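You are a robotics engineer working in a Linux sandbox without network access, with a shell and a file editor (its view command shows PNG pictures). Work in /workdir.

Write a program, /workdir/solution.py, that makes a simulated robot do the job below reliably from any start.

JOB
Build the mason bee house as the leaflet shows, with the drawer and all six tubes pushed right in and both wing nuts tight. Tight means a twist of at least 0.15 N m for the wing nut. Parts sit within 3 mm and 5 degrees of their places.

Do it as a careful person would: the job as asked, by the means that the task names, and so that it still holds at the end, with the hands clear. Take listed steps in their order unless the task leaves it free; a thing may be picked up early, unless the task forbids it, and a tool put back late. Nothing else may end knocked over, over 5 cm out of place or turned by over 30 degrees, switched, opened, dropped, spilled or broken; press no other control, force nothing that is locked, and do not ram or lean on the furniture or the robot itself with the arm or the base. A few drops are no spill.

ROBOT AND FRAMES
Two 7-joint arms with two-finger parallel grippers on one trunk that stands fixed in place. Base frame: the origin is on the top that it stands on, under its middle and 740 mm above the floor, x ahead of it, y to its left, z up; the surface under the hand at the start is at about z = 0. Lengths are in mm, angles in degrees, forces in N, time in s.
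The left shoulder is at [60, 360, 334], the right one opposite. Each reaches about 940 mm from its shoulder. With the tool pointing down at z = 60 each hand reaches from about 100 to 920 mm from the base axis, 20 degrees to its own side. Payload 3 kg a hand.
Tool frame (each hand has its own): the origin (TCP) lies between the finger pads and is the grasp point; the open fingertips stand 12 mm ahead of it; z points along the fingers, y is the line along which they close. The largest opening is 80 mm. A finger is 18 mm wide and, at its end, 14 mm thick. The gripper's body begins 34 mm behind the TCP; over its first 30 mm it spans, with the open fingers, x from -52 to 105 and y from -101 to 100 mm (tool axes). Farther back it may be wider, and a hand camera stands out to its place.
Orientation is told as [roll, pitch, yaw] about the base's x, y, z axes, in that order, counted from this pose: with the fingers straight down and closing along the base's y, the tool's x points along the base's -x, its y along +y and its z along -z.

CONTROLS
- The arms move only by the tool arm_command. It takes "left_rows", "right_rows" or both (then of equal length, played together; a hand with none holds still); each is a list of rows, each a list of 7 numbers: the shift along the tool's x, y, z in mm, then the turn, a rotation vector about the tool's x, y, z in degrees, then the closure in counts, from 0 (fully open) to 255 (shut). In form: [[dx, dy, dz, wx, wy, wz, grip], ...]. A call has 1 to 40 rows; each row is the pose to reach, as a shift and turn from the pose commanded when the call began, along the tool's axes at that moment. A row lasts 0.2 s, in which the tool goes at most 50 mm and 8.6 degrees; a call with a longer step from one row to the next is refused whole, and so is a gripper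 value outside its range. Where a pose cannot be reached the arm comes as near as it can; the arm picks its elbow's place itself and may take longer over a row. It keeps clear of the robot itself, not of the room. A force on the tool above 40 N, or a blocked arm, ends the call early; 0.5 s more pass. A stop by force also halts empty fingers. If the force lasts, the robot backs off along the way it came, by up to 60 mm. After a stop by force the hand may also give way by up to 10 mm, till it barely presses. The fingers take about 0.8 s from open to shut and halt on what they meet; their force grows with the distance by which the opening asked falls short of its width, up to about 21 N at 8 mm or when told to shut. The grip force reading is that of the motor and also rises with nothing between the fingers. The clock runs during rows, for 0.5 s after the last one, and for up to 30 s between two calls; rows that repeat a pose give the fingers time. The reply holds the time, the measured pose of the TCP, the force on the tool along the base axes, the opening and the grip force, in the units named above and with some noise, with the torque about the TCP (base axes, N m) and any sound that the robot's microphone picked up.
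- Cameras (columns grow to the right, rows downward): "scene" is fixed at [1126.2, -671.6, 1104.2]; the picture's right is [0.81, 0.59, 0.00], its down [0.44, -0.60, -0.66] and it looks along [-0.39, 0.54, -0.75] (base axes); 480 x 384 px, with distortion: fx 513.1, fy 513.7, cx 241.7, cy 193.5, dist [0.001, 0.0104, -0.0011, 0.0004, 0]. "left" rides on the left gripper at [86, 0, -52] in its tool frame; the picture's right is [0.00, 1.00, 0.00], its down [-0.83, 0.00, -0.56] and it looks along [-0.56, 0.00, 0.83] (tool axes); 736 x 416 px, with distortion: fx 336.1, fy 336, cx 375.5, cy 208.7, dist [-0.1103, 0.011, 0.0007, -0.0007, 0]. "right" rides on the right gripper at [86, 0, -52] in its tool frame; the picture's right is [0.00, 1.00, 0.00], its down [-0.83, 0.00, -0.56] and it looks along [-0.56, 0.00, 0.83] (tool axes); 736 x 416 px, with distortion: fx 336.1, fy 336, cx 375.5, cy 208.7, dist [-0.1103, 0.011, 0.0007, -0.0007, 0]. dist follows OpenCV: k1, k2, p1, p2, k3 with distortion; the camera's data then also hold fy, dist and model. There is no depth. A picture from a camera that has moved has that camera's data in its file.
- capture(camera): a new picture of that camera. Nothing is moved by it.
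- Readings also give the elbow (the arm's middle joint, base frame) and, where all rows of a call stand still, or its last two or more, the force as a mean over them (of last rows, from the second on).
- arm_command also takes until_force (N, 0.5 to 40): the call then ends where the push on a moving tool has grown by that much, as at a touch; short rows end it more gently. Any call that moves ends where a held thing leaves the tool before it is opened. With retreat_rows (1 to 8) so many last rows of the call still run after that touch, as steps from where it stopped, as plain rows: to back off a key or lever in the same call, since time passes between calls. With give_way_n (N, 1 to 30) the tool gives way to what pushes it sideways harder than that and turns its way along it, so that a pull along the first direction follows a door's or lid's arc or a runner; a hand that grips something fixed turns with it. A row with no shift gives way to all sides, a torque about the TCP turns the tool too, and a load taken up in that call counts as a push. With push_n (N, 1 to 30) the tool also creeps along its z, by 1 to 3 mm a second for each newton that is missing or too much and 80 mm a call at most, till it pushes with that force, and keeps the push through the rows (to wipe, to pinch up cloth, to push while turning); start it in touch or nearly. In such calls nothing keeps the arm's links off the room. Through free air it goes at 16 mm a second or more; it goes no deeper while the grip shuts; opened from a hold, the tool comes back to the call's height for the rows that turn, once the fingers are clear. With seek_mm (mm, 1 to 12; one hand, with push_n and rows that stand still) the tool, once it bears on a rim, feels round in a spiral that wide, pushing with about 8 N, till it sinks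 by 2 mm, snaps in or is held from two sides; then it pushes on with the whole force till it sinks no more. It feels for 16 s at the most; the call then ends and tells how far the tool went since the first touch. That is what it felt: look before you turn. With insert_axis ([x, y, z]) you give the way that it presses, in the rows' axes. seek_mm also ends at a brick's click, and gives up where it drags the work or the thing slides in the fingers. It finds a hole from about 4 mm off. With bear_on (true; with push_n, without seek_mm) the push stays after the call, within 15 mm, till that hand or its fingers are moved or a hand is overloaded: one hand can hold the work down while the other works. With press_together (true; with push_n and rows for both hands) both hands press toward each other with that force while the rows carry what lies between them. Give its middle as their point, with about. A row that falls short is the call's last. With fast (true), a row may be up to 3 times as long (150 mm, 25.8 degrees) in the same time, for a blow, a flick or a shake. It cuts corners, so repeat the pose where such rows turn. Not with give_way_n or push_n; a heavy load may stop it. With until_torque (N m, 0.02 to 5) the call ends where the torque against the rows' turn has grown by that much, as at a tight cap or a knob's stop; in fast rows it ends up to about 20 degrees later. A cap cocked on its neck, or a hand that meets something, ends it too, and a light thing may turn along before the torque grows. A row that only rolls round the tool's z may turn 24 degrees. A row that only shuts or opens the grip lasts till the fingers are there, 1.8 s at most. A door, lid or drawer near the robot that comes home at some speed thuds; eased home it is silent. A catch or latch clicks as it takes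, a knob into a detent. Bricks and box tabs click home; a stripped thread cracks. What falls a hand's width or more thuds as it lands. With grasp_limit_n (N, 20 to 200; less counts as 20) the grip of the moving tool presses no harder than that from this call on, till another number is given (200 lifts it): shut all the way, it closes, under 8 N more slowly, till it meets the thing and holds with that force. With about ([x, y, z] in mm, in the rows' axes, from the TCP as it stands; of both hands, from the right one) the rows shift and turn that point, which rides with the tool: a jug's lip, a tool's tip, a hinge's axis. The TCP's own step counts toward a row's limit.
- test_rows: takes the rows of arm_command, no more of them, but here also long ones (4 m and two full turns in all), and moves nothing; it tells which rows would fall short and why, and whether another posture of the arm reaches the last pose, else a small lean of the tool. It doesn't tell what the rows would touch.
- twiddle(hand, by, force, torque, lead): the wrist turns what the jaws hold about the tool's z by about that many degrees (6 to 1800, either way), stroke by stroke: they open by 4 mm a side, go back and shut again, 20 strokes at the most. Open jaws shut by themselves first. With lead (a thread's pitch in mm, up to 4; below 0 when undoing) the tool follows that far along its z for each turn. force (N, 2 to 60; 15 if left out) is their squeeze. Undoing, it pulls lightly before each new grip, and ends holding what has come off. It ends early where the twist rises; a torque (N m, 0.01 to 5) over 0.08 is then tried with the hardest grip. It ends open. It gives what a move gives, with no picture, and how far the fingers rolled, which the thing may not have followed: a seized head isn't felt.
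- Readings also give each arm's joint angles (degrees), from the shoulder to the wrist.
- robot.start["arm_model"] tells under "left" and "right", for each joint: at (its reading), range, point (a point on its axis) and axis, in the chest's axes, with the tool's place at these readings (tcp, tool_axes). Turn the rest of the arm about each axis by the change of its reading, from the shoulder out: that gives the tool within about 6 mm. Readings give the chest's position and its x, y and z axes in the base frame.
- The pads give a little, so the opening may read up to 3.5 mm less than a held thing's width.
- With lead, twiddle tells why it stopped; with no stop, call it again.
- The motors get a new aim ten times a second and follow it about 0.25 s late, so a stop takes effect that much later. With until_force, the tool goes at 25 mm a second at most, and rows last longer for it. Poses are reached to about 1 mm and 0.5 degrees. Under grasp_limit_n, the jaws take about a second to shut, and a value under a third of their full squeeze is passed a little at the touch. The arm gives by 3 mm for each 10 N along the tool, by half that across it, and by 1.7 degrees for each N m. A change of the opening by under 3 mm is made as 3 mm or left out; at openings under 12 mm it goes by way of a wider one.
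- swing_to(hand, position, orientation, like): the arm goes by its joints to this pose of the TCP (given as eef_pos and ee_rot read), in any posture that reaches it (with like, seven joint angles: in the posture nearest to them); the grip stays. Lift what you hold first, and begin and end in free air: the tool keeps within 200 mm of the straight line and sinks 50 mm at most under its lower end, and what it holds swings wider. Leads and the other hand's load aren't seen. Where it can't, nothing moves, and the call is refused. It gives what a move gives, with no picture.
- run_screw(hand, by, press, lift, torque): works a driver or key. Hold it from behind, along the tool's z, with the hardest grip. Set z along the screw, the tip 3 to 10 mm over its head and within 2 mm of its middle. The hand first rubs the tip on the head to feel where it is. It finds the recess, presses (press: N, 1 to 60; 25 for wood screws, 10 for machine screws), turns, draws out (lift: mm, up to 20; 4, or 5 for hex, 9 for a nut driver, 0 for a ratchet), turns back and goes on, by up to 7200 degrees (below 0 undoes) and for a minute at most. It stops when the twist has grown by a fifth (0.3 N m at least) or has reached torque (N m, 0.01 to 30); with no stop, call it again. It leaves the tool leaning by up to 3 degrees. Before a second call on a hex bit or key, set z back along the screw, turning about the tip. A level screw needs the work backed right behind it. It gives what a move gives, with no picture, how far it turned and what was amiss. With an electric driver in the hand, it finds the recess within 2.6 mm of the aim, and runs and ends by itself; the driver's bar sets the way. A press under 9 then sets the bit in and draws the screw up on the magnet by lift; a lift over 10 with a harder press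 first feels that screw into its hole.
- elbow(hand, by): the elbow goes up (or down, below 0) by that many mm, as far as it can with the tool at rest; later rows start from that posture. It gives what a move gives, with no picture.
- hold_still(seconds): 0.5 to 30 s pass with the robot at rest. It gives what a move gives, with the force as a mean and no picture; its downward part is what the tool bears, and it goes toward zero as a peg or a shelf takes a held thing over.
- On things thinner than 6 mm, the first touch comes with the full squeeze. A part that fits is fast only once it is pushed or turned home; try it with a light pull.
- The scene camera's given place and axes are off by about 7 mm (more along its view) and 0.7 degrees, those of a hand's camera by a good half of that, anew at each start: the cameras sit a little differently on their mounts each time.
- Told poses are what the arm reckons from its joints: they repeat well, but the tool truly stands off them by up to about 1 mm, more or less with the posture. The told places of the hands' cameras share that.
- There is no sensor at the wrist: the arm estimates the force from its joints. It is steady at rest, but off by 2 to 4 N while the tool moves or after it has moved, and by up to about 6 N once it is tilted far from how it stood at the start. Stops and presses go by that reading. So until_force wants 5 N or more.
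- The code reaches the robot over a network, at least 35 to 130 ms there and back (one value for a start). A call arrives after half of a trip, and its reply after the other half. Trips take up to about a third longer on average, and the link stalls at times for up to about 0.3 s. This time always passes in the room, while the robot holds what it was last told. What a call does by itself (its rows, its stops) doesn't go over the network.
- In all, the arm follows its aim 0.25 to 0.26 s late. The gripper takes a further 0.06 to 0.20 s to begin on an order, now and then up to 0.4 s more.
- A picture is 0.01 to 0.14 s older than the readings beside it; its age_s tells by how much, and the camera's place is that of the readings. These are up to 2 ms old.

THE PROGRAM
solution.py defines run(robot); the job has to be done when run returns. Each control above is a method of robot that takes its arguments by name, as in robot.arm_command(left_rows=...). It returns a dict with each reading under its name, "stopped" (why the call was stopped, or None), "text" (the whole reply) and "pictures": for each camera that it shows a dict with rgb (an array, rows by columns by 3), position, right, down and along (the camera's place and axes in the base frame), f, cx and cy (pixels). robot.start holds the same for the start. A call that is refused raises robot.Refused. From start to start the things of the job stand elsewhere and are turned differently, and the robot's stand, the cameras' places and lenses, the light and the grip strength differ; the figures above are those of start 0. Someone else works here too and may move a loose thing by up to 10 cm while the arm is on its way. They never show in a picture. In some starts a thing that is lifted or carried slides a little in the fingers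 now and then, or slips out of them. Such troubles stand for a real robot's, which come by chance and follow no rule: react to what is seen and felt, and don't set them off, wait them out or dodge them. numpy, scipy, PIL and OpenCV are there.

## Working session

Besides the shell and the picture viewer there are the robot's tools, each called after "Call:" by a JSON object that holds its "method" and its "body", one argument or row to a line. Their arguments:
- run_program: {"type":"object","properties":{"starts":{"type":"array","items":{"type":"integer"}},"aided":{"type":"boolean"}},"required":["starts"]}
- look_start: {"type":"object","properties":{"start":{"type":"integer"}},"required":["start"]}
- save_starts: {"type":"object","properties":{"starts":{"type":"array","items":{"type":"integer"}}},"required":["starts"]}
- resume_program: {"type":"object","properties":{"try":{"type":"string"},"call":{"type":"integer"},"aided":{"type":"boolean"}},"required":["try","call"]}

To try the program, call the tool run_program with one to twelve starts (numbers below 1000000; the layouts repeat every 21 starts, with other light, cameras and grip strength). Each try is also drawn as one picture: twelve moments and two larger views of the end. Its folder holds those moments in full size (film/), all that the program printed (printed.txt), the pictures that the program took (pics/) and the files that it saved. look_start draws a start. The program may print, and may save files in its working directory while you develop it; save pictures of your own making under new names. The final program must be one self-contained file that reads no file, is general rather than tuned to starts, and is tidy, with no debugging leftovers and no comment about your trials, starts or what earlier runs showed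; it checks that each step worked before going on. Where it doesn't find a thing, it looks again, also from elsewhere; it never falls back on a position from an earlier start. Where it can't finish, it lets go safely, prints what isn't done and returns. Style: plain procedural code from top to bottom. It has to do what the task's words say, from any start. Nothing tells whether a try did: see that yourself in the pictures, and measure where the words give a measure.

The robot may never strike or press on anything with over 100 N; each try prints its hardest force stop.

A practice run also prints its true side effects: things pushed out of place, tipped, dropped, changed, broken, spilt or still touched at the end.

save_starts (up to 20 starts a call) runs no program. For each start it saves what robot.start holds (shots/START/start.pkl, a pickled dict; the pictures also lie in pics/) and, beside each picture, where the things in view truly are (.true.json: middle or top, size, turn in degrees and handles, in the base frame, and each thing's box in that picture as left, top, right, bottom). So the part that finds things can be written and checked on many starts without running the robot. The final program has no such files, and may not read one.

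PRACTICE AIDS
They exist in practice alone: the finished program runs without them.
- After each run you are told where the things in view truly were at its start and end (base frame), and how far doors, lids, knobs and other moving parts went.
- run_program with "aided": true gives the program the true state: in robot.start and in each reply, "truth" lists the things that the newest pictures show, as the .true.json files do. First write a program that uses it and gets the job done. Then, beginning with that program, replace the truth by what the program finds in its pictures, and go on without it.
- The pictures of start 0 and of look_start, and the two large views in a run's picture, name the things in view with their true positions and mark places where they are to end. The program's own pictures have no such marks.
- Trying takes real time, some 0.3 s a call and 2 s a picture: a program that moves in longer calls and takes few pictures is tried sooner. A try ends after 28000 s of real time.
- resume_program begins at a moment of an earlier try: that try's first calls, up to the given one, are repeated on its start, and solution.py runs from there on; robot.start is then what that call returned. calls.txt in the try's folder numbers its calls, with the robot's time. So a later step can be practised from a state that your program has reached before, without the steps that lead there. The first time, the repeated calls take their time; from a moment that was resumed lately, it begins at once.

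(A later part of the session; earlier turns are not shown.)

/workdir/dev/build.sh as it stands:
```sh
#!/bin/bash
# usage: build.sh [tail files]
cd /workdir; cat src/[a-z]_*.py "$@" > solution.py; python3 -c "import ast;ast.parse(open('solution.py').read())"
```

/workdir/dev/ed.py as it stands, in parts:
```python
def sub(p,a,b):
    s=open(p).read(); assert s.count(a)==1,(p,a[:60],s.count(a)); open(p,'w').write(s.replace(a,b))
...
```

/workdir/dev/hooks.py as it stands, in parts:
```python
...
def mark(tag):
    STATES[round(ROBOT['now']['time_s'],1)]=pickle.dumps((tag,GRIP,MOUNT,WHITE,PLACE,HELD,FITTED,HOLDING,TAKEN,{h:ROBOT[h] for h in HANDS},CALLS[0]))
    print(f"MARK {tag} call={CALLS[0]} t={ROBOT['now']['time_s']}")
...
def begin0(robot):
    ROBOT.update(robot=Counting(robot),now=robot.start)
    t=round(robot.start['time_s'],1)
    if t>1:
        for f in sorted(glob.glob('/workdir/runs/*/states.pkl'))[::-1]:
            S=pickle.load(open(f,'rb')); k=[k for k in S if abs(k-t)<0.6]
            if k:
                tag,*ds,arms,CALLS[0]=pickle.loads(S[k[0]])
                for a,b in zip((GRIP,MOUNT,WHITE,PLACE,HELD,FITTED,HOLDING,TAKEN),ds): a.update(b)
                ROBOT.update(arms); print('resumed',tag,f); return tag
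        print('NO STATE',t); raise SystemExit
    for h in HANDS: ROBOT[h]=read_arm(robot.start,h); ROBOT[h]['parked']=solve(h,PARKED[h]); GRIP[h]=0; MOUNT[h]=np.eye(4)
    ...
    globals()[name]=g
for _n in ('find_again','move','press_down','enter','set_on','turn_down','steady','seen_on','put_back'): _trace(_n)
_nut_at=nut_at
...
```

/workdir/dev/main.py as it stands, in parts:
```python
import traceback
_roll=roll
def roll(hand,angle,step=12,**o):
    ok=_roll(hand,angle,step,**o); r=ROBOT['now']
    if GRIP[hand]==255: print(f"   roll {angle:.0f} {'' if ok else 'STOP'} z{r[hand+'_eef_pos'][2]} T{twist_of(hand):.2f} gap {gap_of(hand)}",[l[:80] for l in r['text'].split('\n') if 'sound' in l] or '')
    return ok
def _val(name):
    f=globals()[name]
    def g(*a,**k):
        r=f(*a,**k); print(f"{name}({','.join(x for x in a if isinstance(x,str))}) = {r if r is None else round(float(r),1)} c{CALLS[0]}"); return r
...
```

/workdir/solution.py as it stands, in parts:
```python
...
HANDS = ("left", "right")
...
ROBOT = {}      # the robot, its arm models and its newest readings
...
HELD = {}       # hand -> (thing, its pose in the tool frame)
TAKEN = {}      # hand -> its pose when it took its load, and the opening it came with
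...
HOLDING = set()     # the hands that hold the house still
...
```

```bash
cd /workdir && cat src/f_look.py src/g_hand.py
```

```text
# ---------------------------------------------------------------- looking round

AREA = (430, 0), (370, 560)
OVERVIEW = (470, 230, 180), (480, 200, 90), (480, 170, -90)
SECOND_OVERVIEW = (380, 330, 180), (420, 60, 135), (560, 260, 135)
# how a load may have slid: along the tool's x and z, and turned about its y
SLIDES = (0, 0, 0), (0, 6, 0), (0, 0, 10), (0, 0, -10), (6, 0, 0), (-6, 0, 0), (0, 0, 22), (0, 0, -22)


def overviews(spots):
    """Views of the whole table. Each free hand takes its camera to the spots on its own side."""
    views = []
    for hand, side in zip(HANDS, (1, -1)):
        if not busy(hand):
            open_to(hand, 80)
            for x, y, heading in spots:
                pose = aimed(heading * side, 24)
                pose[:3, 3] = (x, y * side, 440) - pose[:3, :3] @ CAMERA[:3, 3]
                if travel(hand, pose):
                    views.append(look(hand))
            park(hand)
    return views


def in_sight(spot, tool):
    """Whether no tall thing stands between a hand's camera and the ground round a spot."""
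    points = np.array([spot + (x, y, 0) for x in (-15, 15) for y in (-15, 15)])
    eye = (tool @ CAMERA)[:3, 3]
    return not any(hidden(apply(inverse(PLACE[n]), points), apply(inverse(PLACE[n]), eye), shape_of(n)["solid"], 0).any()
                   for n in ("shell", "roof", "block", "leaflet") if n in PLACE)


def views_round(spot, distance=380, count=3):
    """Views of a spot from several sides, taken by a free hand."""
    views = []
    for hand in sorted(HANDS, key=lambda h: np.linalg.norm(ROBOT[h]["points"][0] - spot)):
        if busy(hand) or len(views) > 1:
            continue
        open_to(hand, 80)
        for farther, lean in ((0, 0), (40, -15), (110, -25)):
            for heading in (180, 60, -60, 120, -120, 0):
                pose = view_pose(aimed(heading, lean), spot, distance + farther)
                if (len(views) < count and all(apart(pose, view["tool"])[1] > 50 for view in views)
                        and in_sight(spot, pose) and passable(hand, [pose], 80, room=15) and travel(hand, pose)):
                    views.append(look(hand))
    return views


def search(name, views, centre, reach):
    """Finds a thing in the views at hand, else from nearer by, else in new views of the whole table."""
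    if views:
        if find(views, name, centre, reach):
            return True
        centre = candidates(views, name, centre, reach, 1)[0][0][:2, 3]
    if find(views_round(np.r_[centre, 30]), name, centre, (170, 170)):
        return True
    return find(overviews(OVERVIEW + SECOND_OVERVIEW), name, *AREA)


def nut_near(name, spot, reach=14):
    """Looks from nearby whether a nut stands or lies near a spot."""
    views = views_round(spot + (0, 0, 8), 190, 2)
    return bool(views) and nut_at(views, name, spot, reach, (0, 4, 8) if spot[2] > 20 and reach < 50 else (0,))


def nut_among(name, views, centre, reach):
    """Looks for a nut at the most striking spots in some views."""
    return bool(views) and any(nut_near(name, spot) for spot in nut_spots(views, centre, reach, 3))


def find_again(name):
    """Looks for a thing where it last was, then farther and farther away."""
    if name not in NUTS:
        return search(name, [], middle_of(name)[:2], None)
    if name in PLACE:
        spot = np.r_[middle_of(name)[:2], floor_of(name)]
        del PLACE[name]
        if (nut_near(name, spot, 25) or spot[2] > 20 and nut_near(name, apply(PLACE["roof"], (0, 0, 10)), 100)
                or nut_among(name, views_round(spot * (1, 1, 0)), spot[:2], (170, 170))):
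            return True
    return nut_among(name, overviews(OVERVIEW + SECOND_OVERVIEW), *AREA)


def survey():
    """Finds everything on the table, and how the cameras sit on their mounts."""
    views = overviews(OVERVIEW)
    for hand in HANDS:
        WHITE[hand] = table_tint([view for view in views if view["hand"] == hand])
    for name in ("shell", "roof", "block", "drawer"):
        PLACE[name] = candidates(views, name, *AREA, 1)[0][0]
    PLACE.update(adjust(views, PLACE, (5, 5, 2, 2, 2, 3), (12, 12, 8, 5, 3, 2, 2), HANDS))
    PLACE.update(adjust(views, PLACE, (5, 5, 2, 2, 2, 3), (8, 8, 5, 3, 2, 2), HANDS, pads=True))
    if not all(search(name, views, *AREA) for name in ("leaflet", "shell", "roof", "guard", "block", "drawer", *TUBES)):
        return False
    tubes = np.mean([middle_of(name) for name in TUBES], 0)
    if not (search("tube board", views, tubes[:2], (110, 110))
            and search("roof board", views, middle_of("guard")[:2], (190, 190))):
        return False
    if apply(inverse(PLACE["tube board"]), tubes)[1] > 0:
        PLACE["tube board"] = PLACE["tube board"] @ turn(0, 0, 180)
    PLACE["rack"], PLACE["stand"] = PLACE["tube board"], PLACE["guard"]
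    SLOTS.extend(sorted((PLACE[name] for name in TUBES), key=lambda at: -apart(at, PLACE["shell"])[0]))
    PLACE.update(zip(TUBES, SLOTS))
    for name in NUTS:
        nut_among(name, views, *AREA)
    return True


def front_view(hand, distance=230):
    """A view down on the house's front, by this hand if it can get there, or None."""
    target = apply(PLACE["shell"], (0, -70, 70))
    for turns in (((90, 58), (90, 45)), ((-90, 15), (0, 25), (180, 25))):
        for viewer in (hand, other(hand)):
            for heading, lean in turns:
                pose = view_pose(PLACE["shell"] @ aimed(heading, lean), target, distance)
                if not busy(viewer) and passable(viewer, [pose], gap_of(viewer), room=12) and travel(viewer, pose):
                    return look(viewer)
    return None


def still_there(view, name):
    """Tells whether a thing shows about where it is thought to be, and notes its exact pose."""
    before = levelled(name) if name == "shell" else PLACE[name]
    up = np.abs(before[2, :3]) > 0.7
    freedom = np.where([*~up, *up], 10, 0.3)

    def rated(start, reaches):
        pose = adjust([view], {name: start}, freedom, reaches)[name]
        score = alignment(view, *shown_edges(view, name, pose), np.zeros((1, 3)), 0.7)[0]
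        return score - 0.006 * apart(before, pose)[0], pose

    score, pose = rated(before, (5, 3, 2, 2) if name in NUTS else (12, 8, 5, 3, 2, 2))
    if name not in NUTS and (score < 0.62 or apart(before, pose)[0] > 3):
        fits = [rated(start, (5, 3, 2, 2)) for start in sweep(view, name, before)]
        score, pose = max([(score, pose), *fits], key=lambda entry: entry[0])
    if score < 0.27 or agreement([view], name, pose) < 0.45:
        return False
    put(name, pose)
    return True


def check_house(hand):
    """Notes where the house stands now, looking for it if need be. Gives a view of its front, or None."""
    top = "roof" if "roof" in FITTED else "shell"
    for _ in range(2):
        view = front_view(hand)
        if view and still_there(view, top):
            return view
        if not find_again(top):
            break
    return None


def still_held(view, freedom=(3, 3, 3, 3, 3, 3)):
    """Tells whether the hand's load shows in its fingers, and notes how it sits there.

    A tube's far end is out of sight, so the tube is taken to be pitched as before unless it has clearly drooped.
    """
    name, grasp = HELD[view["hand"]]
    fits = []
    for x, z, tilt in SLIDES[:1] if name in NUTS else SLIDES:
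        start = view["tool"] @ shift(x, 0, z) @ turn(0, tilt, 0) @ grasp
        fits.append(fit([view], name, start, freedom, (5, 3, 2, 2) if name in NUTS else (12, 8, 5, 3, 2, 2)))
        if fits[-1][1] > 0.75:
            break
    pose, score = max(fits, key=lambda entry: entry[1])
    if name in TUBES and abs(apply(inverse(view["tool"] @ grasp) @ pose, (0, 60, 0))[2]) < 3.2:
        pose = fit([view], name, view["tool"] @ grasp, (3, 3, 0.01, 0.01, 3, 3), (5, 3, 2, 2))[0]
    if score > 0.45:
        HELD[view["hand"]] = name, inverse(view["tool"]) @ pose
    return score > 0.45


def short_of_home(view, name, home):
    """How far a part in the house is from its home along its way in, or None if it doesn't show there."""
    way = way_in(name)
    freedom = (*(0.6 + 2.4 * np.abs(way)), 0.3, 0.3, 0.3) if way[1] else (1.5, 1.5, 3, 2, 2, 1)
    starts = [PLACE["shell"] @ home @ shift(*-out * way) for out in range(0, 46 if way[1] else 23, 3)]
    pose, score = max((fit([view], name, start, freedom, (4, 2, 2)) for start in starts), key=lambda f: f[1])
    if score < 0.5:
        return None
    PLACE[name] = pose
    corners = shape_of(name)["skin"]
    return ((corners - apply(inverse(PLACE["shell"] @ home) @ pose, corners)) @ way).max()


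# ---------------------------------------------------------------- handling

def take(hand, name, grasp):
    """Takes hold of a thing, after a last look from just above it."""
    local, width, opening = grasp
    open_to(hand, opening)
    if not travel(hand, raised(PLACE[name] @ local, 55)) or not still_there(look(hand), name):
        return False
    goal = PLACE[name] @ local
    settle(hand, raised(goal, 28))
    low = name in NUTS and lean_of(PLACE[name]) > 45
    glide(hand, raised(goal, 2 * low), 4, until_force=12)
    if arrived(hand, raised(goal, 2 * low), 2.5):
        if low:
            glide(hand, raised(goal, -4), 1, until_force=7)
        open_to(hand, 0)
        if width - 5 < gap_of(hand) < opening - 4:
            TAKEN[hand] = tool_of(hand), opening
            HELD[hand] = name, inverse(tool_of(hand)) @ PLACE.pop(name)
            return True
        open_to(hand, opening)
    glide(hand, raised(goal, 55))
    return False


def carried(hand, pose):
    """The tool's pose that gives its load this pose."""
    return pose @ inverse(HELD[hand][1])


def let_go(hand, opening):
    """Opens the fingers and lifts them clear."""
    name, grasp = HELD.pop(hand)
    put(name, tool_of(hand) @ grasp)
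    open_to(hand, opening)
    tool = tool_of(hand)
    glide(hand, shift(*-25 * PLACE[name][:3, 1]) @ tool if name in TUBES else raised(tool, 45), 15)


def move(name, goal, hand, grasp, lift):
    """Lifts a thing a little and sets it down at another pose."""
    if not take(hand, name, grasp):
        return False
    inside = {part: PLACE.pop(part) for part in FITTED if name == "shell"}
    glide(hand, raised(tool_of(hand), lift + 3), 8)
    start, end = tool_of(hand), raised(carried(hand, goal), lift + 3)
    length, angle = apart(start, end)
    fine = play(hand, [between(start, end, share) for share in eased(int(max(length / 15, angle / 5)) + 2)])
    glide(hand, raised(tool_of(hand), -lift - 3), 4, until_force=15)
    PLACE.update(inside)
    let_go(hand, grasp[2])
    if fine:
        put(name, goal)
    return still_there(look(hand), name) and fine


def arrange(name, need):
    """Moves a thing, if it has to be moved for a need to be met."""
    for spare in (6, 4, 3):
        if need(spare):
            return True
        plan = plan_place(name, need)
        if plan is None:
            break
        if not move(name, *plan) and not find_again(name):
            return False
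    return bool(need(3))


def aim(hand, slack):
    """Takes a look at the load and the shell. Tells whether both show, and the load has slid by less than the slack."""
    name, before = HELD[hand]
    view = look(hand)
    if not still_held(view) or name != "roof" and not still_there(view, "shell"):
        return False
    if name in TUBES:
        put("shell", levelled("shell"))
    points = shape_of(name)["skin"]
    return np.linalg.norm(apply(before, points) - apply(HELD[hand][1], points), axis=1).max() < slack


def line_up(hand, name, home):
    """Takes the load to the start of its way in, after a look from above that. Tells whether it can go on."""
    if not (travel(hand, carried(hand, raised(way_of(name, home)[0], 22))) and holds(hand) and aim(hand, np.inf)):
        return False
    tools = [carried(hand, pose) for pose in way_of(name, home)]
    return passable(hand, tools, TAKEN[hand][1], ("shell",), 1, 1) and glide(hand, tools[0], 8)


def depth_of(hand, home):
    """How far the hand's load has entered the house."""
    name, grasp = HELD[hand]
    return (inverse(on_way(name, home, 0)) @ tool_of(hand) @ grasp)[:3, 3] @ way_in(name)


def enter(hand, name, home, nudge):
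    """Takes the load along its way into the house. Tells whether it got to where it is let go."""
    if not (settle(hand, carried(hand, on_way(name, home, -5) @ nudge)) and aim(hand, 7)
            and settle(hand, carried(hand, on_way(name, home, -4) @ nudge))
            and glide(hand, carried(hand, on_way(name, home, 8) @ nudge), 1.6, until_force=7)
            and aim(hand, 7) and depth_of(hand, home) > 5):
        return False
    end = carried(hand, way_of(name, home)[1] @ between(np.eye(4), nudge, 0.5))
    glide(hand, end, 5, until_force=12)
    return apart(tool_of(hand), end)[0] < 16


def bring(hand, name, home):
    """Brings the load into the house, trying a little aside where it doesn't enter."""
    way = way_in(name)
    for x, y in ((0, 0), (0, 0), (0, 1), (0, -1), (1, 0), (-1, 0)):
        if not line_up(hand, name, home):
            break
        if enter(hand, name, home, shift(*(np.cross((1, 0, 0), way) * y + (x, 0, 0)) * (1.4 if way[1] else 0.8))):
            return True
        back = max(depth_of(hand, home), -10) + (40 if name in TUBES else 16)
        glide(hand, shift(*-back * on_way(name, home, 0)[:3, :3] @ way) @ tool_of(hand), 6)
        if not holds(hand):
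            break
    return False


def holds(hand):
    """Whether the hand still has its load. If not, it is noted as lying below, and the hand goes up."""
    if hand in HELD and gap_of(hand) < 1.5:
        name, grasp = HELD.pop(hand)
        pose = tool_of(hand) @ grasp
        roofed = "roof" in FITTED and (np.abs(apply(inverse(PLACE["roof"]), pose[:3, 3])[:2]) < 95).all()
        put(name, flat(*pose[:2, 3], PLACE["roof"][2, 3] + 10 if roofed else ground_at(pose[:3, 3]), yaw_of(pose)))
        glide(hand, raised(tool_of(hand), 80), 15)
    return hand in HELD


def put_back(hand):
    """Sets a load that the hand still has down where it was taken."""
    if holds(hand):
        tool, opening = TAKEN[hand]
        if not travel(hand, raised(tool, 45)) and park(hand):
            travel(hand, raised(tool, 45))
        if holds(hand):
            glide(hand, raised(tool_of(hand), tool[2, 3] - tool_of(hand)[2, 3]), 3, until_force=8)
            let_go(hand, opening)


def build_in(name, home):
    """Takes a part and brings it into the house. Gives the hand that did it, or None."""
    for _ in range(7):
        if not any(arrange(thing, lambda spare: plan_part(name, home, max(spare - 4, 2))) for thing in (name, "shell")):
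            if not (arrange("shell", lambda spare: any(takings(name, moving_grasps(name)))) and find_again(name)):
                return None
            continue
        hand, grasp, PLACE[name] = best_plan(name, home)
        if name == "roof" and not check_house(hand):
            return None
        if take(hand, name, grasp):
            glide(hand, raised(tool_of(hand), 30), 8)
            for again in (True, False):
                if holds(hand) and still_held(look(hand)) and bring(hand, name, home):
                    let_go(hand, grasp[2])
                    if kind_of(name) not in PUSHES or still_there(look(hand), name):
                        return hand
                if not (again and holds(hand) and park(hand) and check_house(other(hand))):
                    break
            put_back(hand)
        if hand in HELD:
            return None
        if fell_in(hand, name, home):
            return hand
        if not find_again(name):
            return None
    return None


def fell_in(hand, name, home):
    """Whether a part that was lost next to its place in the house is there."""
    if np.linalg.norm(middle_of(name)[:2] - apply(PLACE["shell"] @ home, shape_of(name)["middle"])[:2]) > 60:
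        return False
    stood = PLACE.pop(name)
    view = check_house(hand)
    if view and short_of_home(view, name, home) is not None:
        return True
    PLACE[name] = stood
    return False


def back_up(hand, home, postures):
    """Sets a hand's shut fingers behind the shell, if there is room for that."""
    pose = plan_backing(hand, home, postures)
    if pose is not None:
        open_to(hand, 0)
        if travel(hand, pose @ shift(0, 0, -25)):
            HOLDING.add(hand)
            glide(hand, pose, 5, until_force=8)


def release(hand):
    if hand in HOLDING:
        glide(hand, tool_of(hand) @ shift(0, 0, -35), 8)
        HOLDING.remove(hand)


def push_in(hand, name, home, force):
    """Pushes a part in with shut fingers; for a firm push the other hand backs the house. Gives how far short it stays."""
    plan = plan_push(name, home, (hand, other(hand))) or plan_push(name, home, spare=2)
    if plan is None:
        return None
    hand, goal = plan
    way = (PLACE["shell"] @ home)[:3, 1]
    out = max((PLACE["shell"] @ home)[:3, 3] @ way - PLACE[name][:3, 3] @ way, 0)
    open_to(hand, 0)
    if not travel(hand, shift(*-way * (out + 10)) @ goal):
        return None
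    if force > 15:
        back_up(other(hand), home, [joints_of(hand), solve(hand, goal, spare=2)])
    glide(hand, shift(*way * (1.5 + 0.75 * force * busy(other(hand)))) @ goal, 2, until_force=force)
    view = look(hand)
    PLACE[name] = PLACE["shell"] @ home
    seen = still_there(view, "shell")
    short = PUSHES[kind_of(name)][0][1] - apply(inverse(PLACE["shell"] @ home) @ view["tool"], FINGER_EDGE[:3, 3])[1]
    PLACE[name] = PLACE["shell"] @ home @ shift(0, -max(short, 0), 0)
    glide(hand, shift(*-way * 30) @ tool_of(hand), 8)
    release(other(hand))
    return short if seen and (force <= 15 or check_house(hand)) else None


def press_down(hand, name, force):
    """Presses on the top of a part with shut fingers."""
    top = PLACE[name] @ shift(0, 0, shape_of(name)["high"][2] + 12)
    for heading in range(0, 360, 45):
        pose = top @ aimed(heading, 0)
        if passable(hand, [raised(pose, 30), raised(pose, 2)], 0, (name,)):
            open_to(hand, 0)
            if travel(hand, raised(pose, 15)):
                glide(hand, raised(pose, -25), 2, until_force=force)
                glide(hand, raised(tool_of(hand), 40))
            return


def seat(hand, name, home):
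    """Brings a part in the house home and checks that, by where the push on it ends or by sight."""
    for force in (12, 24, 30, 30):
        if kind_of(name) in PUSHES:
            short = push_in(hand, name, home, force)
        else:
            if force > 15:
                press_down(hand, name, force)
            view = look(hand) if name == "roof" else check_house(hand)
            short = view and short_of_home(view, name, home)
        if short is None:
            check_house(hand)
        elif short < SLACK[kind_of(name)]:
            seen = inverse(PLACE["shell"]) @ PLACE[name]
            FITTED[name] = flat(*seen[:2, 3], home[2, 3], yaw_of(seen)) if name == "block" else home
            put("shell", PLACE["shell"])
            return True
    return False


def install(name, home):
    hand = build_in(name, home)
    return bool(hand) and seat(hand, name, home)
```

```bash
cd /workdir && cat src/h_nuts.py src/z_run.py; cat dev/rep.sh dev/ed.py dev/mocks.sh
```

```text
# ---------------------------------------------------------------- the wing nuts

def clear_site(name):
    """Moves a nut that lies where the house is built to a spot where it can be taken."""
    if name in PLACE and not off_site(name):
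        arrange(name, lambda spare: off_site(name) and any(takings(name, nut_grasps(name))))


def clear_for(name):
    """Moves a nut to where it can be taken and stood up once the roof is on."""
    return ((name in PLACE or find_again(name))
            and arrange(name, lambda spare: supposing({"roof": HOMES["roof"]}, 0, plan_standing, name, spare)))


def stand_up(name):
    """Stands a nut on the roof."""
    plan = plan_standing(name)
    if plan is None or not take(plan[0], name, plan[1]):
        return
    hand, grasp, goal = plan
    ledge = inverse(PLACE["roof"]) @ goal
    glide(hand, raised(tool_of(hand), 45), 8)
    if holds(hand) and travel(hand, carried(hand, raised(goal, 30))) and holds(hand):
        if still_there(look(hand), "roof"):
            goal = carried(hand, PLACE["roof"] @ ledge)
            settle(hand, raised(goal, 5))
            glide(hand, raised(goal, -0.5), 1.5, until_force=6)
            let_go(hand, grasp[2])
    put_back(hand)


def steady(hand, stud, postures):
    """Presses down on the roof with shut fingers and keeps pressing, clear of the other arm's postures."""
    open_to(hand, 0)
    for pose in (pose for spare in (7, 2) for pose in steadyings(hand, stud, postures, spare)):
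        if travel(hand, raised(pose, 25)):
            HOLDING.add(hand)
            glide(hand, raised(pose, 5), 10)
            glide(hand, raised(pose, -4), 1.5, until_force=6)
            order("arm_command", **{hand + "_rows": [[0, 0, 0, 0, 0, 0, GRIP[hand]]] * 8},
                  push_n=15, insert_axis=(-tool_of(hand)[2, :3]).tolist(), bear_on=True)
            return


def roll(hand, angle, step=12, **options):
    """Turns the tool about its own axis."""
    rows = [[0, 0, 0, 0, 0, float(angle * share), GRIP[hand]] for share in eased(int(abs(angle) / step) + 2)]
    return order("arm_command", **{hand + "_rows": rows}, **options)


def rolled(hand, start):
    """How far the tool has turned about its own axis from a pose: -90 to 270 degrees."""
    return wrap(yaw_of(inverse(start) @ tool_of(hand)) - 90) + 90


def over(hand, start, stud, height):
    """The tool's pose, turned like the start, that has the held nut's base at a height above a stud's foot."""
    pose = start.copy()
    pose[:3, 3] = apply(stud, (0, 0, height)) - start[:3, :3] @ HELD[hand][1][:3, 3]
    return pose


def aim_nut(hand, stud):
    """Takes a look at the nut in the hand and at the roof. Gives the stud's pose, or None."""
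    view = look(hand)
    if not still_held(view, (0.3, 2, 3, 0.1, 0.1, 3)) or not still_there(view, "roof"):
        return None
    return fit([view], "stud", PLACE["roof"] @ stud, (1, 1, 0.05, 0.1, 0.1, 1), (5, 3, 2, 2))[0]


def set_on(hand, stud, start, postures):
    """Sets the nut in the hand on a stud and gives it the first half turn, while the other hand steadies the house."""
    if not travel(hand, over(hand, start, PLACE["roof"] @ stud, 35)) or aim_nut(hand, stud) is None:
        return False
    steady(other(hand), stud, postures)
    settle(hand, over(hand, start, PLACE["roof"] @ stud, 19))
    seen = aim_nut(hand, stud)
    if seen is None:
        return False
    settle(hand, over(hand, start, seen, 13))
    glide(hand, over(hand, start, seen, 5), 1, until_force=5)
    if (tool_of(hand) @ HELD[hand][1])[2, 3] - seen[2, 3] > 8:
        order("arm_command", **{hand + "_rows": [[0, 0, 0, 0, 0, 0, GRIP[hand]]] * 2}, push_n=6, seek_mm=4)
    roll(hand, 180, push_n=5)
    name, grasp = HELD.pop(hand)
    put(name, tool_of(hand) @ grasp)
    open_to(hand, 42)
    return True


def seen_on(hand, name, stud, start, height):
    """Looks at a stud from two sides with open fingers. Tells whether the nut is on it, below this height."""
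    views = []
    for angle in (180, 0):
        roll(hand, angle - rolled(hand, start), 20)
        views.append(look(hand))
    foot = apply(PLACE["roof"], stud[:3, 3])
    return (nut_at(views, name, foot, 3, range(-2, 10)) and lean_of(PLACE[name]) < 5
            and PLACE[name][2, 3] - foot[2] < height)


def twist_of(hand):
    """The torque against a turn to the right about the tool's axis."""
    return -tool_of(hand)[:3, 2] @ ROBOT["now"][hand + "_wrist_torque"]


def stroke(hand, start):
    """Turns a nut on by half a turn. Tells whether it came tight: the twist stays high, or its wings pry the fingers."""
    open_to(hand, 0)
    loose, careful, strain = gap_of(hand), 0, 0
    for _ in range(35):
        left = 180 - rolled(hand, start)
        if left < 3:
            break
        if careful or twist_of(hand) > 0.3:
            roll(hand, min(6, left))
            careful, strain = max(careful - 1, 0), strain + max(twist_of(hand) - 0.25, 0)
        elif not roll(hand, left, until_torque=0.3):
            careful = 6
        if strain > 1 or gap_of(hand) > loose + 1.2:
            return True
    return False


def turn_down(hand, name, stud, start):
    """Turns a nut that sits on a stud down till it is tight."""
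    if not seen_on(hand, name, stud, start, 9):
        return False
    start, top = start.copy(), apply(PLACE["roof"], stud[:3, 3])[2]
    for count in range(18):
        start[:3, 3] = *PLACE[name][:2, 3], top + max(15, 19 - count / 2)
        glide(hand, start)
        tight = stroke(hand, start)
        open_to(hand, 42)
        if tight:
            return seen_on(hand, name, stud, start, 2)
        roll(hand, -rolled(hand, start), 20)
    return False


def plan_screwing(name, stud):
    """A hand and a grasp for an upright nut, where the turning starts and the arm's postures in it, or None."""
    for spare in (7, 2) if lean_of(PLACE[name]) < 45 else ():
        for hand, grasp, _ in takings(name, hub_grasps(name)):
            plan = plan_turning(stud, hand, spare)
            if plan:
                return hand, grasp, *plan
    return None


def on_stud(name, stud):
    """Whether a nut sits upright on a stud, below its tip."""
    x, y, z = apply(inverse(PLACE["roof"] @ stud), PLACE[name][:3, 3])
    return np.hypot(x, y) < 4 and z < 8 and lean_of(PLACE[name]) < 5


def turn_on(name, stud):
    """Turns a nut that already sits on a stud down, with either hand. Tells whether it came tight."""
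    for hand in hands_for(name):
        plan = plan_turning(stud, hand, 2)
        if plan:
            open_to(hand, 42)
            if travel(hand, raised(plan[0], 25)):
                steady(other(hand), stud, plan[1])
                return let_off(hand, turn_down(hand, name, stud, plan[0]))
    return False


def let_off(hand, outcome):
    """Takes both hands off the roof, and passes the outcome of their work on."""
    glide(hand, raised(tool_of(hand), 40), 10)
    release(other(hand))
    put_back(hand)
    return outcome


def put_on(name, stud):
    """Takes an upright nut to a stud and turns it down, or stands a lying one up. Tells whether the nut came tight."""
    plan = plan_screwing(name, stud)
    if plan is None:
        if clear_for(name):
            stand_up(name)
        return False
    hand, grasp, start, postures = plan
    if not take(hand, name, grasp):
        return False
    glide(hand, raised(tool_of(hand), 45), 8)
    return let_off(hand, gap_of(hand) < 15 and set_on(hand, stud, start, postures) and turn_down(hand, name, stud, start))


def screw_on(name, stud):
    """Screws a nut on a stud and tightens it."""
    for _ in range(8):
        if not find_again(name):
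            return False
        if turn_on(name, stud) if on_stud(name, stud) else put_on(name, stud):
            FITTED[name] = FITTED["roof"] @ stud @ turn(0, 0, yaw_of(PLACE[name]) - yaw_of(PLACE["roof"]))
            check_house(HANDS[0])
            return True
    return False


# ---------------------------------------------------------------- the job

def start_up(robot):
    for table in (ROBOT, WHITE, PLACE, HELD, TAKEN, FITTED, SLOTS, HOLDING, BLOCKED):
        table.clear()
    ROBOT.update(robot=robot, now=robot.start)
    for hand in HANDS:
        ROBOT[hand] = read_arm(robot.start, hand)
        ROBOT[hand]["parked"] = solve(hand, PARKED[hand])
        GRIP[hand], MOUNT[hand] = 0, np.eye(4)


def fit_drawer():
    for nut in NUTS:
        clear_site(nut)
    arrange("drawer", lambda spare: any(takings("drawer", GRASPS["drawer"])))
    arrange("shell", drawer_goes_in)
    return install("drawer", HOMES["drawer"])


def drawer_home():
    """Sees that the drawer is still home, and pushes it back if it has crept out."""
    hand = hands_for("drawer")[0]
    view = check_house(hand)
    short = view and short_of_home(view, "drawer", HOMES["drawer"])
    return short is not None and short < 1.5 or seat(hand, "drawer", FITTED.pop("drawer"))


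def step(name):
    """Does the leaflet's step for a part."""
    BLOCKED.clear()
    if name == "drawer":
        return fit_drawer()
    if name == "block":
        arrange("shell", rest_goes_in)
    if name in TUBES:
        return install(name, FITTED["block"] @ TUBE_HOMES[TUBES.index(name)])
    if name == "guard" and not drawer_home():
        return False
    if name in NUTS:
        return screw_on(name, STUDS[NUTS.index(name)])
    if name == "roof":
        for nut in NUTS:
            clear_for(nut)
    return install(name, HOMES[name])


def run(robot):
    start_up(robot)
    if survey():
        for name in PARTS:
            if not step(name):
                break
    for hand in HANDS:
        release(hand)
        put_back(hand)
    for hand in HANDS:
        park(hand)
    missing = [name for name in PARTS if name not in FITTED]
    print("Not done: " + ", ".join(missing) if missing else "The bee house is built.")
#!/bin/bash
# usage: rep.sh run  -> one-line-per-event summary
for d in /workdir/runs/$1_start*; do echo "== $(basename $d) $(tail -n 1 $d/printed.txt)"; grep -n "Traceback\|Error\|plan_place.*None\|STOP\|False\|DROP\|LOST\|NONE\|put_back" $d/full.txt | grep -v "roll \|put_back(left) -> False c[0-9]*$\|put_back(right) -> False c[0-9]*$" | cut -c1-${2:-110} | head -n ${3:-14}; grep -h "leant\|thud\|crack" $d/moves.txt | sed 's/\[.*g[0-9.]* //' | cut -c1-140 | head -n 4; done
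def sub(p,a,b):
    s=open(p).read(); assert s.count(a)==1,(p,a[:60],s.count(a)); open(p,'w').write(s.replace(a,b))
def cut(p,a,b,new=''):
    s=open(p).read(); i=s.index(a); j=s.index(b,i) if b else len(s); open(p,'w').write(s[:i]+new+s[j:]); return s[i:j]
A,B,C,D,P,F,G,H,Z=['/workdir/src/'+n+'.py' for n in 'a_base b_arm c_eye d_find e_plan f_look g_hand h_nuts z_run'.split()]
#!/bin/bash
# usage: mocks.sh EVENTS start...
ev=$1; shift; rm -f /tmp/mock.txt
printf '%s\n' "$@" | xargs -P 2 -I{} sh -c "python /workdir/dev/mock.py $ev {} >> /tmp/mock.txt 2>&1"
sort -n /tmp/mock.txt | sed 's/The bee house is built\./OK/; s/plan_place//g' | cut -c1-${W:-420}
```

```bash
cd /workdir && python3 - <<'E'
import sys; sys.path.insert(0,'dev')
from ed import *
h='/workdir/dev/hooks.py'
sub(h,"HOLDING,TAKEN,{h:ROBOT[h] for h in HANDS},CALLS[0]))","HOLDING,TAKEN,SLOTS,{h:ROBOT[h] for h in HANDS},CALLS[0]))")
sub(h,"tag,*ds,arms,CALLS[0]=pickle.loads(S[k[0]])","tag,*ds,slots,arms,CALLS[0]=pickle.loads(S[k[0]]); SLOTS.extend(slots)")
sub(h,"'turn_down','steady','seen_on','put_back')","'turn_down','seen_on','turn_on','fell_in','stand_up')")
sub(h,"import traceback\n","""import traceback
_steady=steady
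def steady(h,*a):
    _steady(h,*a); print('steady',h,h in HOLDING,f"c{CALLS[0]}")
_put_back=put_back
def put_back(h):
    if h in HELD: print('put_back',h,HELD[h][0],f"c{CALLS[0]}")
    _put_back(h)
""")
E
grep -n "def state" -A12 dev/lib.py; dev/build.sh dev/hooks.py dev/main.py; timeout 500 dev/mocks.sh - 0 1 2 3 4 5 6 7
```

```text
47:def state(run,i):
48-    """log + arms of a run, with the state at view i"""
49-    L=load(run); st=pickle.loads(list(pickle.load(open(f'/workdir/runs/{run}/states.pkl','rb')).values())[0])
50-    setup(0); ROBOT.update(st[-2]); ctx(L[i]); h=L[i]['hand']
51-    for k in HANDS: ROBOT['now'][k+'_joint angles']=ROBOT[k]['parked']
52-    ROBOT['now'][h+'_joint angles']=solve(h,L[i]['tool'],spare=0); ROBOT['now'][h+'_finger_gap']=L[i]['gap']
53-    return L
0/0 OK c733 72s end(535,15,2) | (nut 1)(515,-174,128); (shell)(535,10,-105); (shell)(535,-7,-0); (nut 1)(515,-174,38); (nut 2)(413,-157,114); travel(right) failed in stand_up; travel(left) failed in steady
1/1 OK c691 58s end(547,63,2) | (nut 1)(493,-107,80); (shell)(547,43,-0); (nut 1)(493,-107,20); (nut 2)(408,-107,111)
2/2 OK c660 85s end(479,-88,17) | (shell)(485,-108,15); (nut 1)(481,-240,33); (nut 2)(413,-240,27); travel(left) failed in steady
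3/3 OK c679 85s end(492,64,15) | (shell)(498,42,15)14s; (nut 1)(511,-107,50); (nut 2)(409,-141,127); travel(left) failed in steady
4/4 OK c633 52s end(536,67,-0) | (shell)(536,42,-0); (nut 2)(447,-141,-124); travel(left) failed in steady
5/5 OK c630 54s end(530,63,-0) | (shell)(513,60,-105); (shell)(530,43,-0); travel(left) failed in steady
6/6 OK c679 93s end(486,-86,17) | (nut 1)(506,-240,-27); (shell)(492,-107,15); (nut 1)(506,-240,3); (nut 2)(404,-308,137); travel(left) failed in steady
7/7 OK c684 70s end(465,-37,17) | (nut 1)(501,-224,122); (shell)(470,-58,15); (nut 1)(501,-224,62); (nut 2)(416,-241,130); travel(right) failed in steadyTraceback (most recent call last):
  File "<stdin>", line 7, in <module>
  File "/workdir/dev/ed.py", line 2, in sub
    s=open(p).read(); assert s.count(a)==1,(p,a[:60],s.count(a)); open(p,'w').write(s.replace(a,b))
                             ^^^^^^^^^^^^^
AssertionError: ('/workdir/dev/hooks.py', 'import traceback\n', 0)
```

```bash
cd /workdir && head -n 3 dev/main.py; cat >> dev/hooks.py <<'E'
_steady=steady
def steady(h,*a):
    _steady(h,*a); print('steady',h,h in HOLDING,f"c{CALLS[0]}")
_put_back=put_back
def put_back(h):
    if h in HELD: print('put_back',h,HELD[h][0],f"c{CALLS[0]}")
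    _put_back(h)
E
dev/build.sh dev/hooks.py dev/main.py; python3 -c "
import importlib.util,os
os.chdir('/tmp')
s=importlib.util.spec_from_file_location('s','/workdir/solution.py'); m=importlib.util.module_from_spec(s); s.loader.exec_module(m); print('ok')"; python3 -c "print([(s,s%21) for s in range(108,130)])"
```

```text
import traceback
_roll=roll
def roll(hand,angle,step=12,**o):
ok
[(108, 3), (109, 4), (110, 5), (111, 6), (112, 7), (113, 8), (114, 9), (115, 10), (116, 11), (117, 12), (118, 13), (119, 14), (120, 15), (121, 16), (122, 17), (123, 18), (124, 19), (125, 20), (126, 0), (127, 1), (128, 2), (129, 3)]
```

Call:
{"method": "run_program", "body": {
  "starts": [108,109,110,111,112,113,121,123]
}}

```text
start 108: the program ran to its end; ended at 1138 s after 760 calls; force stops 1, the hardest at 40 N; side effects: none; picture: runs/040_start108/film.png
truly, at the start (base frame, mm): bee house shell middle [476.0, 63.0, 78.0], turned 79.0 degrees; cocoon drawer middle [669.0, 228.0, 21.0], turned 138.0 degrees; nest block middle [399.0, -259.0, 50.0], turned -144.0 degrees; nest tube middle [633.0, -255.0, 22.0], turned 90.0 degrees; nest tube middle [633.0, -223.0, 22.0], turned 90.0 degrees; nest tube middle [633.0, -191.0, 22.0], turned 90.0 degrees; nest tube middle [633.0, -159.0, 22.0], turned 90.0 degrees; nest tube middle [633.0, -127.0, 22.0], turned 90.0 degrees; nest tube middle [633.0, -95.0, 22.0], turned 90.0 degrees; bird guard middle [592.0, 411.0, 52.0], turned 178.0 degrees; bee house roof middle [475.0, 291.0, 22.0], turned 88.0 degrees; wing nut middle [519.0, -94.0, 15.0], turned 140.0 degrees; wing nut middle [356.0, -114.0, 7.0], turned -173.0 degrees; nest tube board middle [545.0, -175.0, 11.0], turned 90.0 degrees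; bee roof board middle [537.0, 313.0, 13.0], turned 88.0 degrees; bee house leaflet middle [182.0, 20.0, 133.0], turned 82.0 degrees
truly, at the end (base frame, mm): bee house shell middle [483.0, 42.0, 78.0], turned 15.0 degrees; cocoon drawer middle [497.0, -8.0, 25.0], turned 15.0 degrees; nest block middle [478.0, 62.0, 90.0], turned 15.0 degrees; nest tube middle [448.0, 39.0, 65.0], turned 15.0 degrees; nest tube middle [481.0, 49.0, 65.0], turned 15.0 degrees; nest tube middle [515.0, 58.0, 65.0], turned 15.0 degrees; bird guard middle [502.0, -26.0, 92.0], turned 15.0 degrees; bee house roof middle [485.0, 36.0, 150.0], turned 15.0 degrees; wing nut middle [545.0, -131.0, 14.0], turned -22.0 degrees; wing nut middle [402.0, -116.0, 14.0], turned -75.0 degrees
Not done: nut 1, nut 2 cpu 100

start 109: the program ran to its end; ended at 1380 s after 962 calls; force stops 0; side effects: none; picture: runs/040_start109/film.png
truly, at the start (base frame, mm): bee house shell middle [522.0, 69.0, 78.0], turned 96.0 degrees; cocoon drawer middle [649.0, 275.0, 21.0], turned 90.0 degrees; nest block middle [397.0, -260.0, 50.0], turned -66.0 degrees; nest tube middle [633.0, -255.0, 22.0], turned 90.0 degrees; nest tube middle [633.0, -223.0, 22.0], turned 90.0 degrees; nest tube middle [633.0, -191.0, 22.0], turned 90.0 degrees; nest tube middle [633.0, -159.0, 22.0], turned 90.0 degrees; nest tube middle [633.0, -127.0, 22.0], turned 90.0 degrees; nest tube middle [633.0, -95.0, 22.0], turned 90.0 degrees; bird guard middle [595.0, 410.0, 52.0], turned 180.0 degrees; bee house roof middle [484.0, 285.0, 22.0], turned 90.0 degrees; wing nut middle [500.0, -105.0, 16.0], turned 90.0 degrees; wing nut middle [443.0, -112.0, 15.0], turned -124.0 degrees;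 bee roof board middle [545.0, 310.0, 13.0], turned 90.0 degrees; nest tube board middle [545.0, -175.0, 11.0], turned 90.0 degrees; bee house leaflet middle [206.0, -6.0, 133.0], turned 88.0 degrees
truly, at the end (base frame, mm): bee house shell middle [537.0, 43.0, 78.0], turned 0.0 degrees; cocoon drawer middle [536.0, -10.0, 25.0], turned 0.0 degrees; nest block middle [538.0, 63.0, 90.0], turned 0.0 degrees; nest tube middle [504.0, 49.0, 65.0], turned 0.0 degrees; nest tube middle [538.0, 49.0, 65.0], turned 0.0 degrees; nest tube middle [573.0, 49.0, 65.0], turned 0.0 degrees; bird guard middle [538.0, -28.0, 92.0], turned -180.0 degrees; bee house roof middle [538.0, 38.0, 150.0], turned 0.0 degrees; wing nut middle [605.0, 37.0, 156.0], turned -30.0 degrees; wing nut middle [469.0, 37.0, 155.0], turned 148.0 degrees
truly, parts that move: kitchen scale tare button slides from 0 (shut) to 2 (open) mm: -0 at the start, -0 to -0 on the way, -0 at the end
built. cpu 100

start 110: the program ran to its end; ended at 1519 s after 976 calls; force stops 0; side effects: none; picture: runs/040_start110/film.png
truly, at the start (base frame, mm): bee house shell middle [468.0, 43.0, 78.0], turned -105.0 degrees; cocoon drawer middle [629.0, 288.0, 21.0], turned -62.0 degrees; nest block middle [373.0, -244.0, 49.0], turned -112.0 degrees; nest tube middle [633.0, -255.0, 22.0], turned 90.0 degrees; nest tube middle [633.0, -223.0, 22.0], turned 90.0 degrees; nest tube middle [633.0, -191.0, 22.0], turned 90.0 degrees; nest tube middle [633.0, -159.0, 22.0], turned 90.0 degrees; nest tube middle [633.0, -127.0, 22.0], turned 90.0 degrees; nest tube middle [633.0, -95.0, 22.0], turned 90.0 degrees; bird guard middle [559.0, 409.0, 52.0], turned 180.0 degrees;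 bee house roof middle [448.0, 284.0, 22.0], turned 90.0 degrees; wing nut middle [500.0, -105.0, 16.0], turned 90.0 degrees; wing nut middle [429.0, -83.0, 15.0], turned -18.0 degrees; bee roof board middle [509.0, 309.0, 13.0], turned 90.0 degrees; nest tube board middle [545.0, -175.0, 11.0], turned 90.0 degrees
truly, at the end (base frame, mm): bee house shell middle [530.0, 45.0, 78.0], turned 0.0 degrees; cocoon drawer middle [531.0, -8.0, 25.0], turned 0.0 degrees; nest block middle [530.0, 65.0, 90.0], turned 0.0 degrees; nest tube middle [495.0, 51.0, 65.0], turned 0.0 degrees; nest tube middle [529.0, 51.0, 65.0], turned 0.0 degrees; nest tube middle [564.0, 51.0, 65.0], turned 0.0 degrees; bird guard middle [529.0, -26.0, 92.0], turned 180.0 degrees; bee house roof middle [529.0, 38.0, 150.0], turned 0.0 degrees; wing nut middle [462.0, 39.0, 155.0], turned 144.0 degrees; wing nut middle [598.0, 39.0, 155.0], turned -45.0 degrees; kitchen scale middle [280.0, 800.0, 169.0], turned -90.0 degrees
truly, parts that move: kitchen scale tare button slides from 0 (shut) to 2 (open) mm: -0 at the start, -0 to -0 on the way, -0 at the end
built. cpu 119

start 111: the program ran to its end; ended at 1655 s after 1109 calls; force stops 0; side effects: none; picture: runs/040_start111/film.png
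truly, at the start (base frame, mm): bee house shell middle [499.0, -98.0, 78.0], turned 98.0 degrees; cocoon drawer middle [638.0, 121.0, 21.0], turned 83.0 degrees; nest block middle [410.0, -411.0, 50.0], turned 3.0 degrees; nest tube middle [633.0, -405.0, 22.0], turned 90.0 degrees; nest tube middle [633.0, -373.0, 22.0], turned 90.0 degrees; nest tube middle [633.0, -341.0, 22.0], turned 90.0 degrees; nest tube middle [633.0, -309.0, 22.0], turned 90.0 degrees; nest tube middle [633.0, -277.0, 22.0], turned 90.0 degrees; nest tube middle [633.0, -245.0, 22.0], turned 90.0 degrees; bird guard middle [602.0, 262.0, 52.0], turned 173.0 degrees; bee house roof middle [476.0, 153.0, 22.0], turned 83.0 degrees; wing nut middle [509.0, -224.0, 15.0], turned -27.0 degrees; wing nut middle [384.0, -248.0, 7.0], turned 137.0 degrees; bee roof board middle [540.0, 169.0, 13.0], turned 83.0 degrees; nest tube board middle [545.0, -325.0, 11.0], turned 90.0 degrees
truly, at the end (base frame, mm): bee house shell middle [503.0, -91.0, 78.0], turned 5.0 degrees; cocoon drawer middle [507.0, -143.0, 25.0], turned 5.0 degrees; nest block middle [500.0, -70.0, 90.0], turned 5.0 degrees; nest tube middle [467.0, -87.0, 65.0], turned 5.0 degrees; nest tube middle [502.0, -84.0, 65.0], turned 5.0 degrees; bird guard middle [509.0, -161.0, 92.0], turned 5.0 degrees; bee house roof middle [504.0, -95.0, 150.0], turned 5.0 degrees; wing nut middle [571.0, -90.0, 155.0], turned -23.0 degrees; wing nut middle [435.0, -102.0, 155.0], turned -45.0 degrees; kitchen scale middle [280.0, 650.0, 169.0], turned -90.0 degrees
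truly, parts that move: kitchen scale tare button slides from 0 (shut) to 2 (open) mm: -0 at the start, -0 to -0 on the way, -0 at the end
built. cpu 147

start 112: the program ran to its end; ended at 1862 s after 1206 calls; force stops 0; side effects: none; picture: runs/040_start112/film.png
truly, at the start (base frame, mm): bee house shell middle [469.0, -31.0, 78.0], turned 84.0 degrees; cocoon drawer middle [677.0, 115.0, 21.0], turned -175.0 degrees; nest block middle [396.0, -355.0, 50.0], turned 81.0 degrees; nest tube middle [633.0, -355.0, 22.0], turned 90.0 degrees; nest tube middle [633.0, -323.0, 22.0], turned 90.0 degrees; nest tube middle [633.0, -291.0, 22.0], turned 90.0 degrees; nest tube middle [633.0, -259.0, 22.0], turned 90.0 degrees; nest tube middle [633.0, -227.0, 22.0], turned 90.0 degrees; nest tube middle [633.0, -195.0, 22.0], turned 90.0 degrees; bird guard middle [613.0, 306.0, 52.0], turned 176.0 degrees; bee house roof middle [495.0, 188.0, 22.0], turned 86.0 degrees; wing nut middle [515.0, -148.0, 7.0], turned 122.0 degrees; wing nut middle [345.0, -202.0, 7.0], turned -170.0 degrees; nest tube board middle [545.0, -275.0, 11.0], turned 90.0 degrees; bee roof board middle [557.0, 209.0, 13.0], turned 86.0 degrees
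truly, at the end (base frame, mm): bee house shell middle [468.0, -56.0, 78.0], turned 15.0 degrees; cocoon drawer middle [481.0, -107.0, 25.0], turned 15.0 degrees; nest block middle [463.0, -36.0, 90.0], turned 15.0 degrees; nest tube middle [434.0, -58.0, 65.0], turned 15.0 degrees; nest tube middle [466.0, -50.0, 65.0], turned 15.0 degrees; nest tube middle [500.0, -41.0, 65.0], turned 15.0 degrees; bird guard middle [487.0, -124.0, 92.0], turned 15.0 degrees; bee house roof middle [470.0, -60.0, 150.0], turned 15.0 degrees; wing nut middle [404.0, -78.0, 155.0], turned -51.0 degrees; wing nut middle [427.0, -139.0, 155.0], turned -165.0 degrees; kitchen scale middle [280.0, 700.0, 169.0], turned -90.0 degrees
truly, parts that move: kitchen scale tare button slides from 0 (shut) to 2 (open) mm: -0 at the start, -0 to -0 on the way, -0 at the end
Not done: nut 2 cpu 257

start 113: the program ran to its end; ended at 1272 s after 834 calls; force stops 0; side effects: none; picture: runs/040_start113/film.png
truly, at the start (base frame, mm): bee house shell middle [504.0, -30.0, 78.0], turned -73.0 degrees; cocoon drawer middle [670.0, 199.0, 21.0], turned -97.0 degrees; nest block middle [371.0, -350.0, 48.0], turned -77.0 degrees; nest tube middle [633.0, -355.0, 22.0], turned 90.0 degrees; nest tube middle [633.0, -323.0, 22.0], turned 90.0 degrees; nest tube middle [633.0, -291.0, 22.0], turned 90.0 degrees; nest tube middle [633.0, -259.0, 22.0], turned 90.0 degrees; nest tube middle [633.0, -227.0, 22.0], turned 90.0 degrees; nest tube middle [633.0, -195.0, 22.0], turned 90.0 degrees; bird guard middle [578.0, 313.0, 52.0], turned 177.0 degrees; bee house roof middle [460.0, 195.0, 22.0], turned 87.0 degrees; wing nut middle [478.0, -180.0, 15.0], turned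 -44.0 degrees; bee roof board middle [522.0, 217.0, 13.0], turned 87.0 degrees; nest tube board middle [545.0, -275.0, 11.0], turned 90.0 degrees; bee house leaflet middle [163.0, 47.0, 133.0], turned 88.0 degrees
truly, at the end (base frame, mm): bee house shell middle [495.0, -53.0, 78.0], turned 15.0 degrees; cocoon drawer middle [509.0, -104.0, 25.0], turned 15.0 degrees; bird guard middle [514.0, -122.0, 92.0], turned 14.0 degrees; bee house roof middle [496.0, -59.0, 150.0], turned 14.0 degrees; wing nut middle [477.0, -179.0, 15.0], turned -44.0 degrees; wing nut middle [431.0, -76.0, 155.0], turned -5.0 degrees; kitchen scale middle [280.0, 700.0, 169.0], turned -90.0 degrees
truly, parts that move: kitchen scale tare button slides from 0 (shut) to 2 (open) mm: -0 at the start, -0 to -0 on the way, -0 at the end
Not done: nut 2 cpu 117

start 121: the program ran to its end; ended at 1553 s after 1033 calls; force stops 0; side effects: none; picture: runs/040_start121/film.png
truly, at the start (base frame, mm): bee house shell middle [514.0, -22.0, 78.0], turned 84.0 degrees; cocoon drawer middle [650.0, 168.0, 21.0], turned 103.0 degrees; nest block middle [379.0, -349.0, 49.0], turned 10.0 degrees; nest tube middle [633.0, -355.0, 22.0], turned 90.0 degrees; nest tube middle [633.0, -323.0, 22.0], turned 90.0 degrees; nest tube middle [633.0, -291.0, 22.0], turned 90.0 degrees; nest tube middle [633.0, -259.0, 22.0], turned 90.0 degrees; nest tube middle [633.0, -227.0, 22.0], turned 90.0 degrees; nest tube middle [633.0, -195.0, 22.0], turned 90.0 degrees; bird guard middle [586.0, 310.0, 52.0], turned 176.0 degrees; bee house roof middle [466.0, 193.0, 22.0], turned 86.0 degrees; wing nut middle [550.0, -144.0, 7.0], turned 55.0 degrees; wing nut middle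 [407.0, -201.0, 15.0], turned 28.0 degrees; bee roof board middle [529.0, 214.0, 13.0], turned 86.0 degrees; nest tube board middle [545.0, -275.0, 11.0], turned 90.0 degrees
truly, at the end (base frame, mm): bee house shell middle [498.0, -47.0, 78.0], turned 16.0 degrees; cocoon drawer middle [512.0, -98.0, 25.0], turned 16.0 degrees; nest block middle [492.0, -28.0, 90.0], turned 16.0 degrees; nest tube middle [495.0, -41.0, 65.0], turned 16.0 degrees; nest tube middle [528.0, -32.0, 65.0], turned 16.0 degrees; bird guard middle [518.0, -115.0, 92.0], turned 16.0 degrees; bee house roof middle [499.0, -52.0, 150.0], turned 15.0 degrees; wing nut middle [432.0, -131.0, 7.0], turned 116.0 degrees; wing nut middle [434.0, -71.0, 155.0], turned 146.0 degrees; kitchen scale middle [280.0, 700.0, 169.0], turned -90.0 degrees
truly, parts that move: kitchen scale tare button slides from 0 (shut) to 2 (open) mm: -0 at the start, -0 to -0 on the way, -0 at the end
Not done: nut 2 cpu 119

start 123: the program ran to its end; ended at 1155 s after 692 calls; force stops 0; side effects: none; picture: runs/040_start123/film.png
truly, at the start (base frame, mm): bee house shell middle [417.0, -22.0, 78.0], turned 43.0 degrees; cocoon drawer middle [679.0, 11.0, 21.0], turned 50.0 degrees; nest block middle [137.0, -201.0, 50.0], turned -25.0 degrees; nest tube middle [267.0, -345.0, 22.0], turned 45.0 degrees; nest tube middle [290.0, -322.0, 22.0], turned 45.0 degrees; nest tube middle [313.0, -300.0, 22.0], turned 45.0 degrees; nest tube middle [335.0, -277.0, 22.0], turned 45.0 degrees; nest tube middle [358.0, -254.0, 22.0], turned 45.0 degrees; nest tube middle [380.0, -232.0, 22.0], turned 45.0 degrees; bird guard middle [711.0, 152.0, 52.0], turned 135.0 degrees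; bee house roof middle [540.0, 238.0, 22.0], turned 130.0 degrees; wing nut middle [322.0, -153.0, 15.0], turned 173.0 degrees; wing nut middle [230.0, -67.0, 15.0], turned -107.0 degrees; bee roof board middle [605.0, 117.0, 13.0], turned 45.0 degrees; nest tube board middle [262.0, -226.0, 11.0], turned 45.0 degrees; bee house leaflet middle [232.0, 268.0, 133.0], turned 51.0 degrees
truly, at the end (base frame, mm): bee house shell middle [482.0, -137.0, 78.0], turned -30.0 degrees; cocoon drawer middle [456.0, -182.0, 25.0], turned -30.0 degrees; nest block middle [131.0, -207.0, 50.0], turned -26.0 degrees; nest tube middle [267.0, -345.0, 22.0], turned 45.0 degrees; nest tube middle [290.0, -322.0, 22.0], turned 45.0 degrees; nest tube middle [313.0, -300.0, 22.0], turned 45.0 degrees; nest tube middle [335.0, -277.0, 22.0], turned 45.0 degrees; nest tube middle [358.0, -254.0, 22.0], turned 45.0 degrees; nest tube middle [381.0, -232.0, 22.0], turned 45.0 degrees; bird guard middle [711.0, 152.0, 52.0], turned 135.0 degrees; bee house roof middle [540.0, 238.0, 22.0], turned 130.0 degrees; wing nut middle [321.0, -152.0, 15.0], turned 173.0 degrees; wing nut middle [231.0, -65.0, 15.0], turned -107.0 degrees; bee house leaflet middle [232.0, 268.0, 133.0], turned 51.0 degrees
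truly, parts that move: kitchen scale tare button slides from 0 (shut) to 2 (open) mm: -0 at the start, -0 to -0 on the way, -0 at the end
Not done: block, tube 1, tube 2, tube 3, tube 4, tube 5, tube 6, guard, roof, nut 1, nut 2 cpu 118
```

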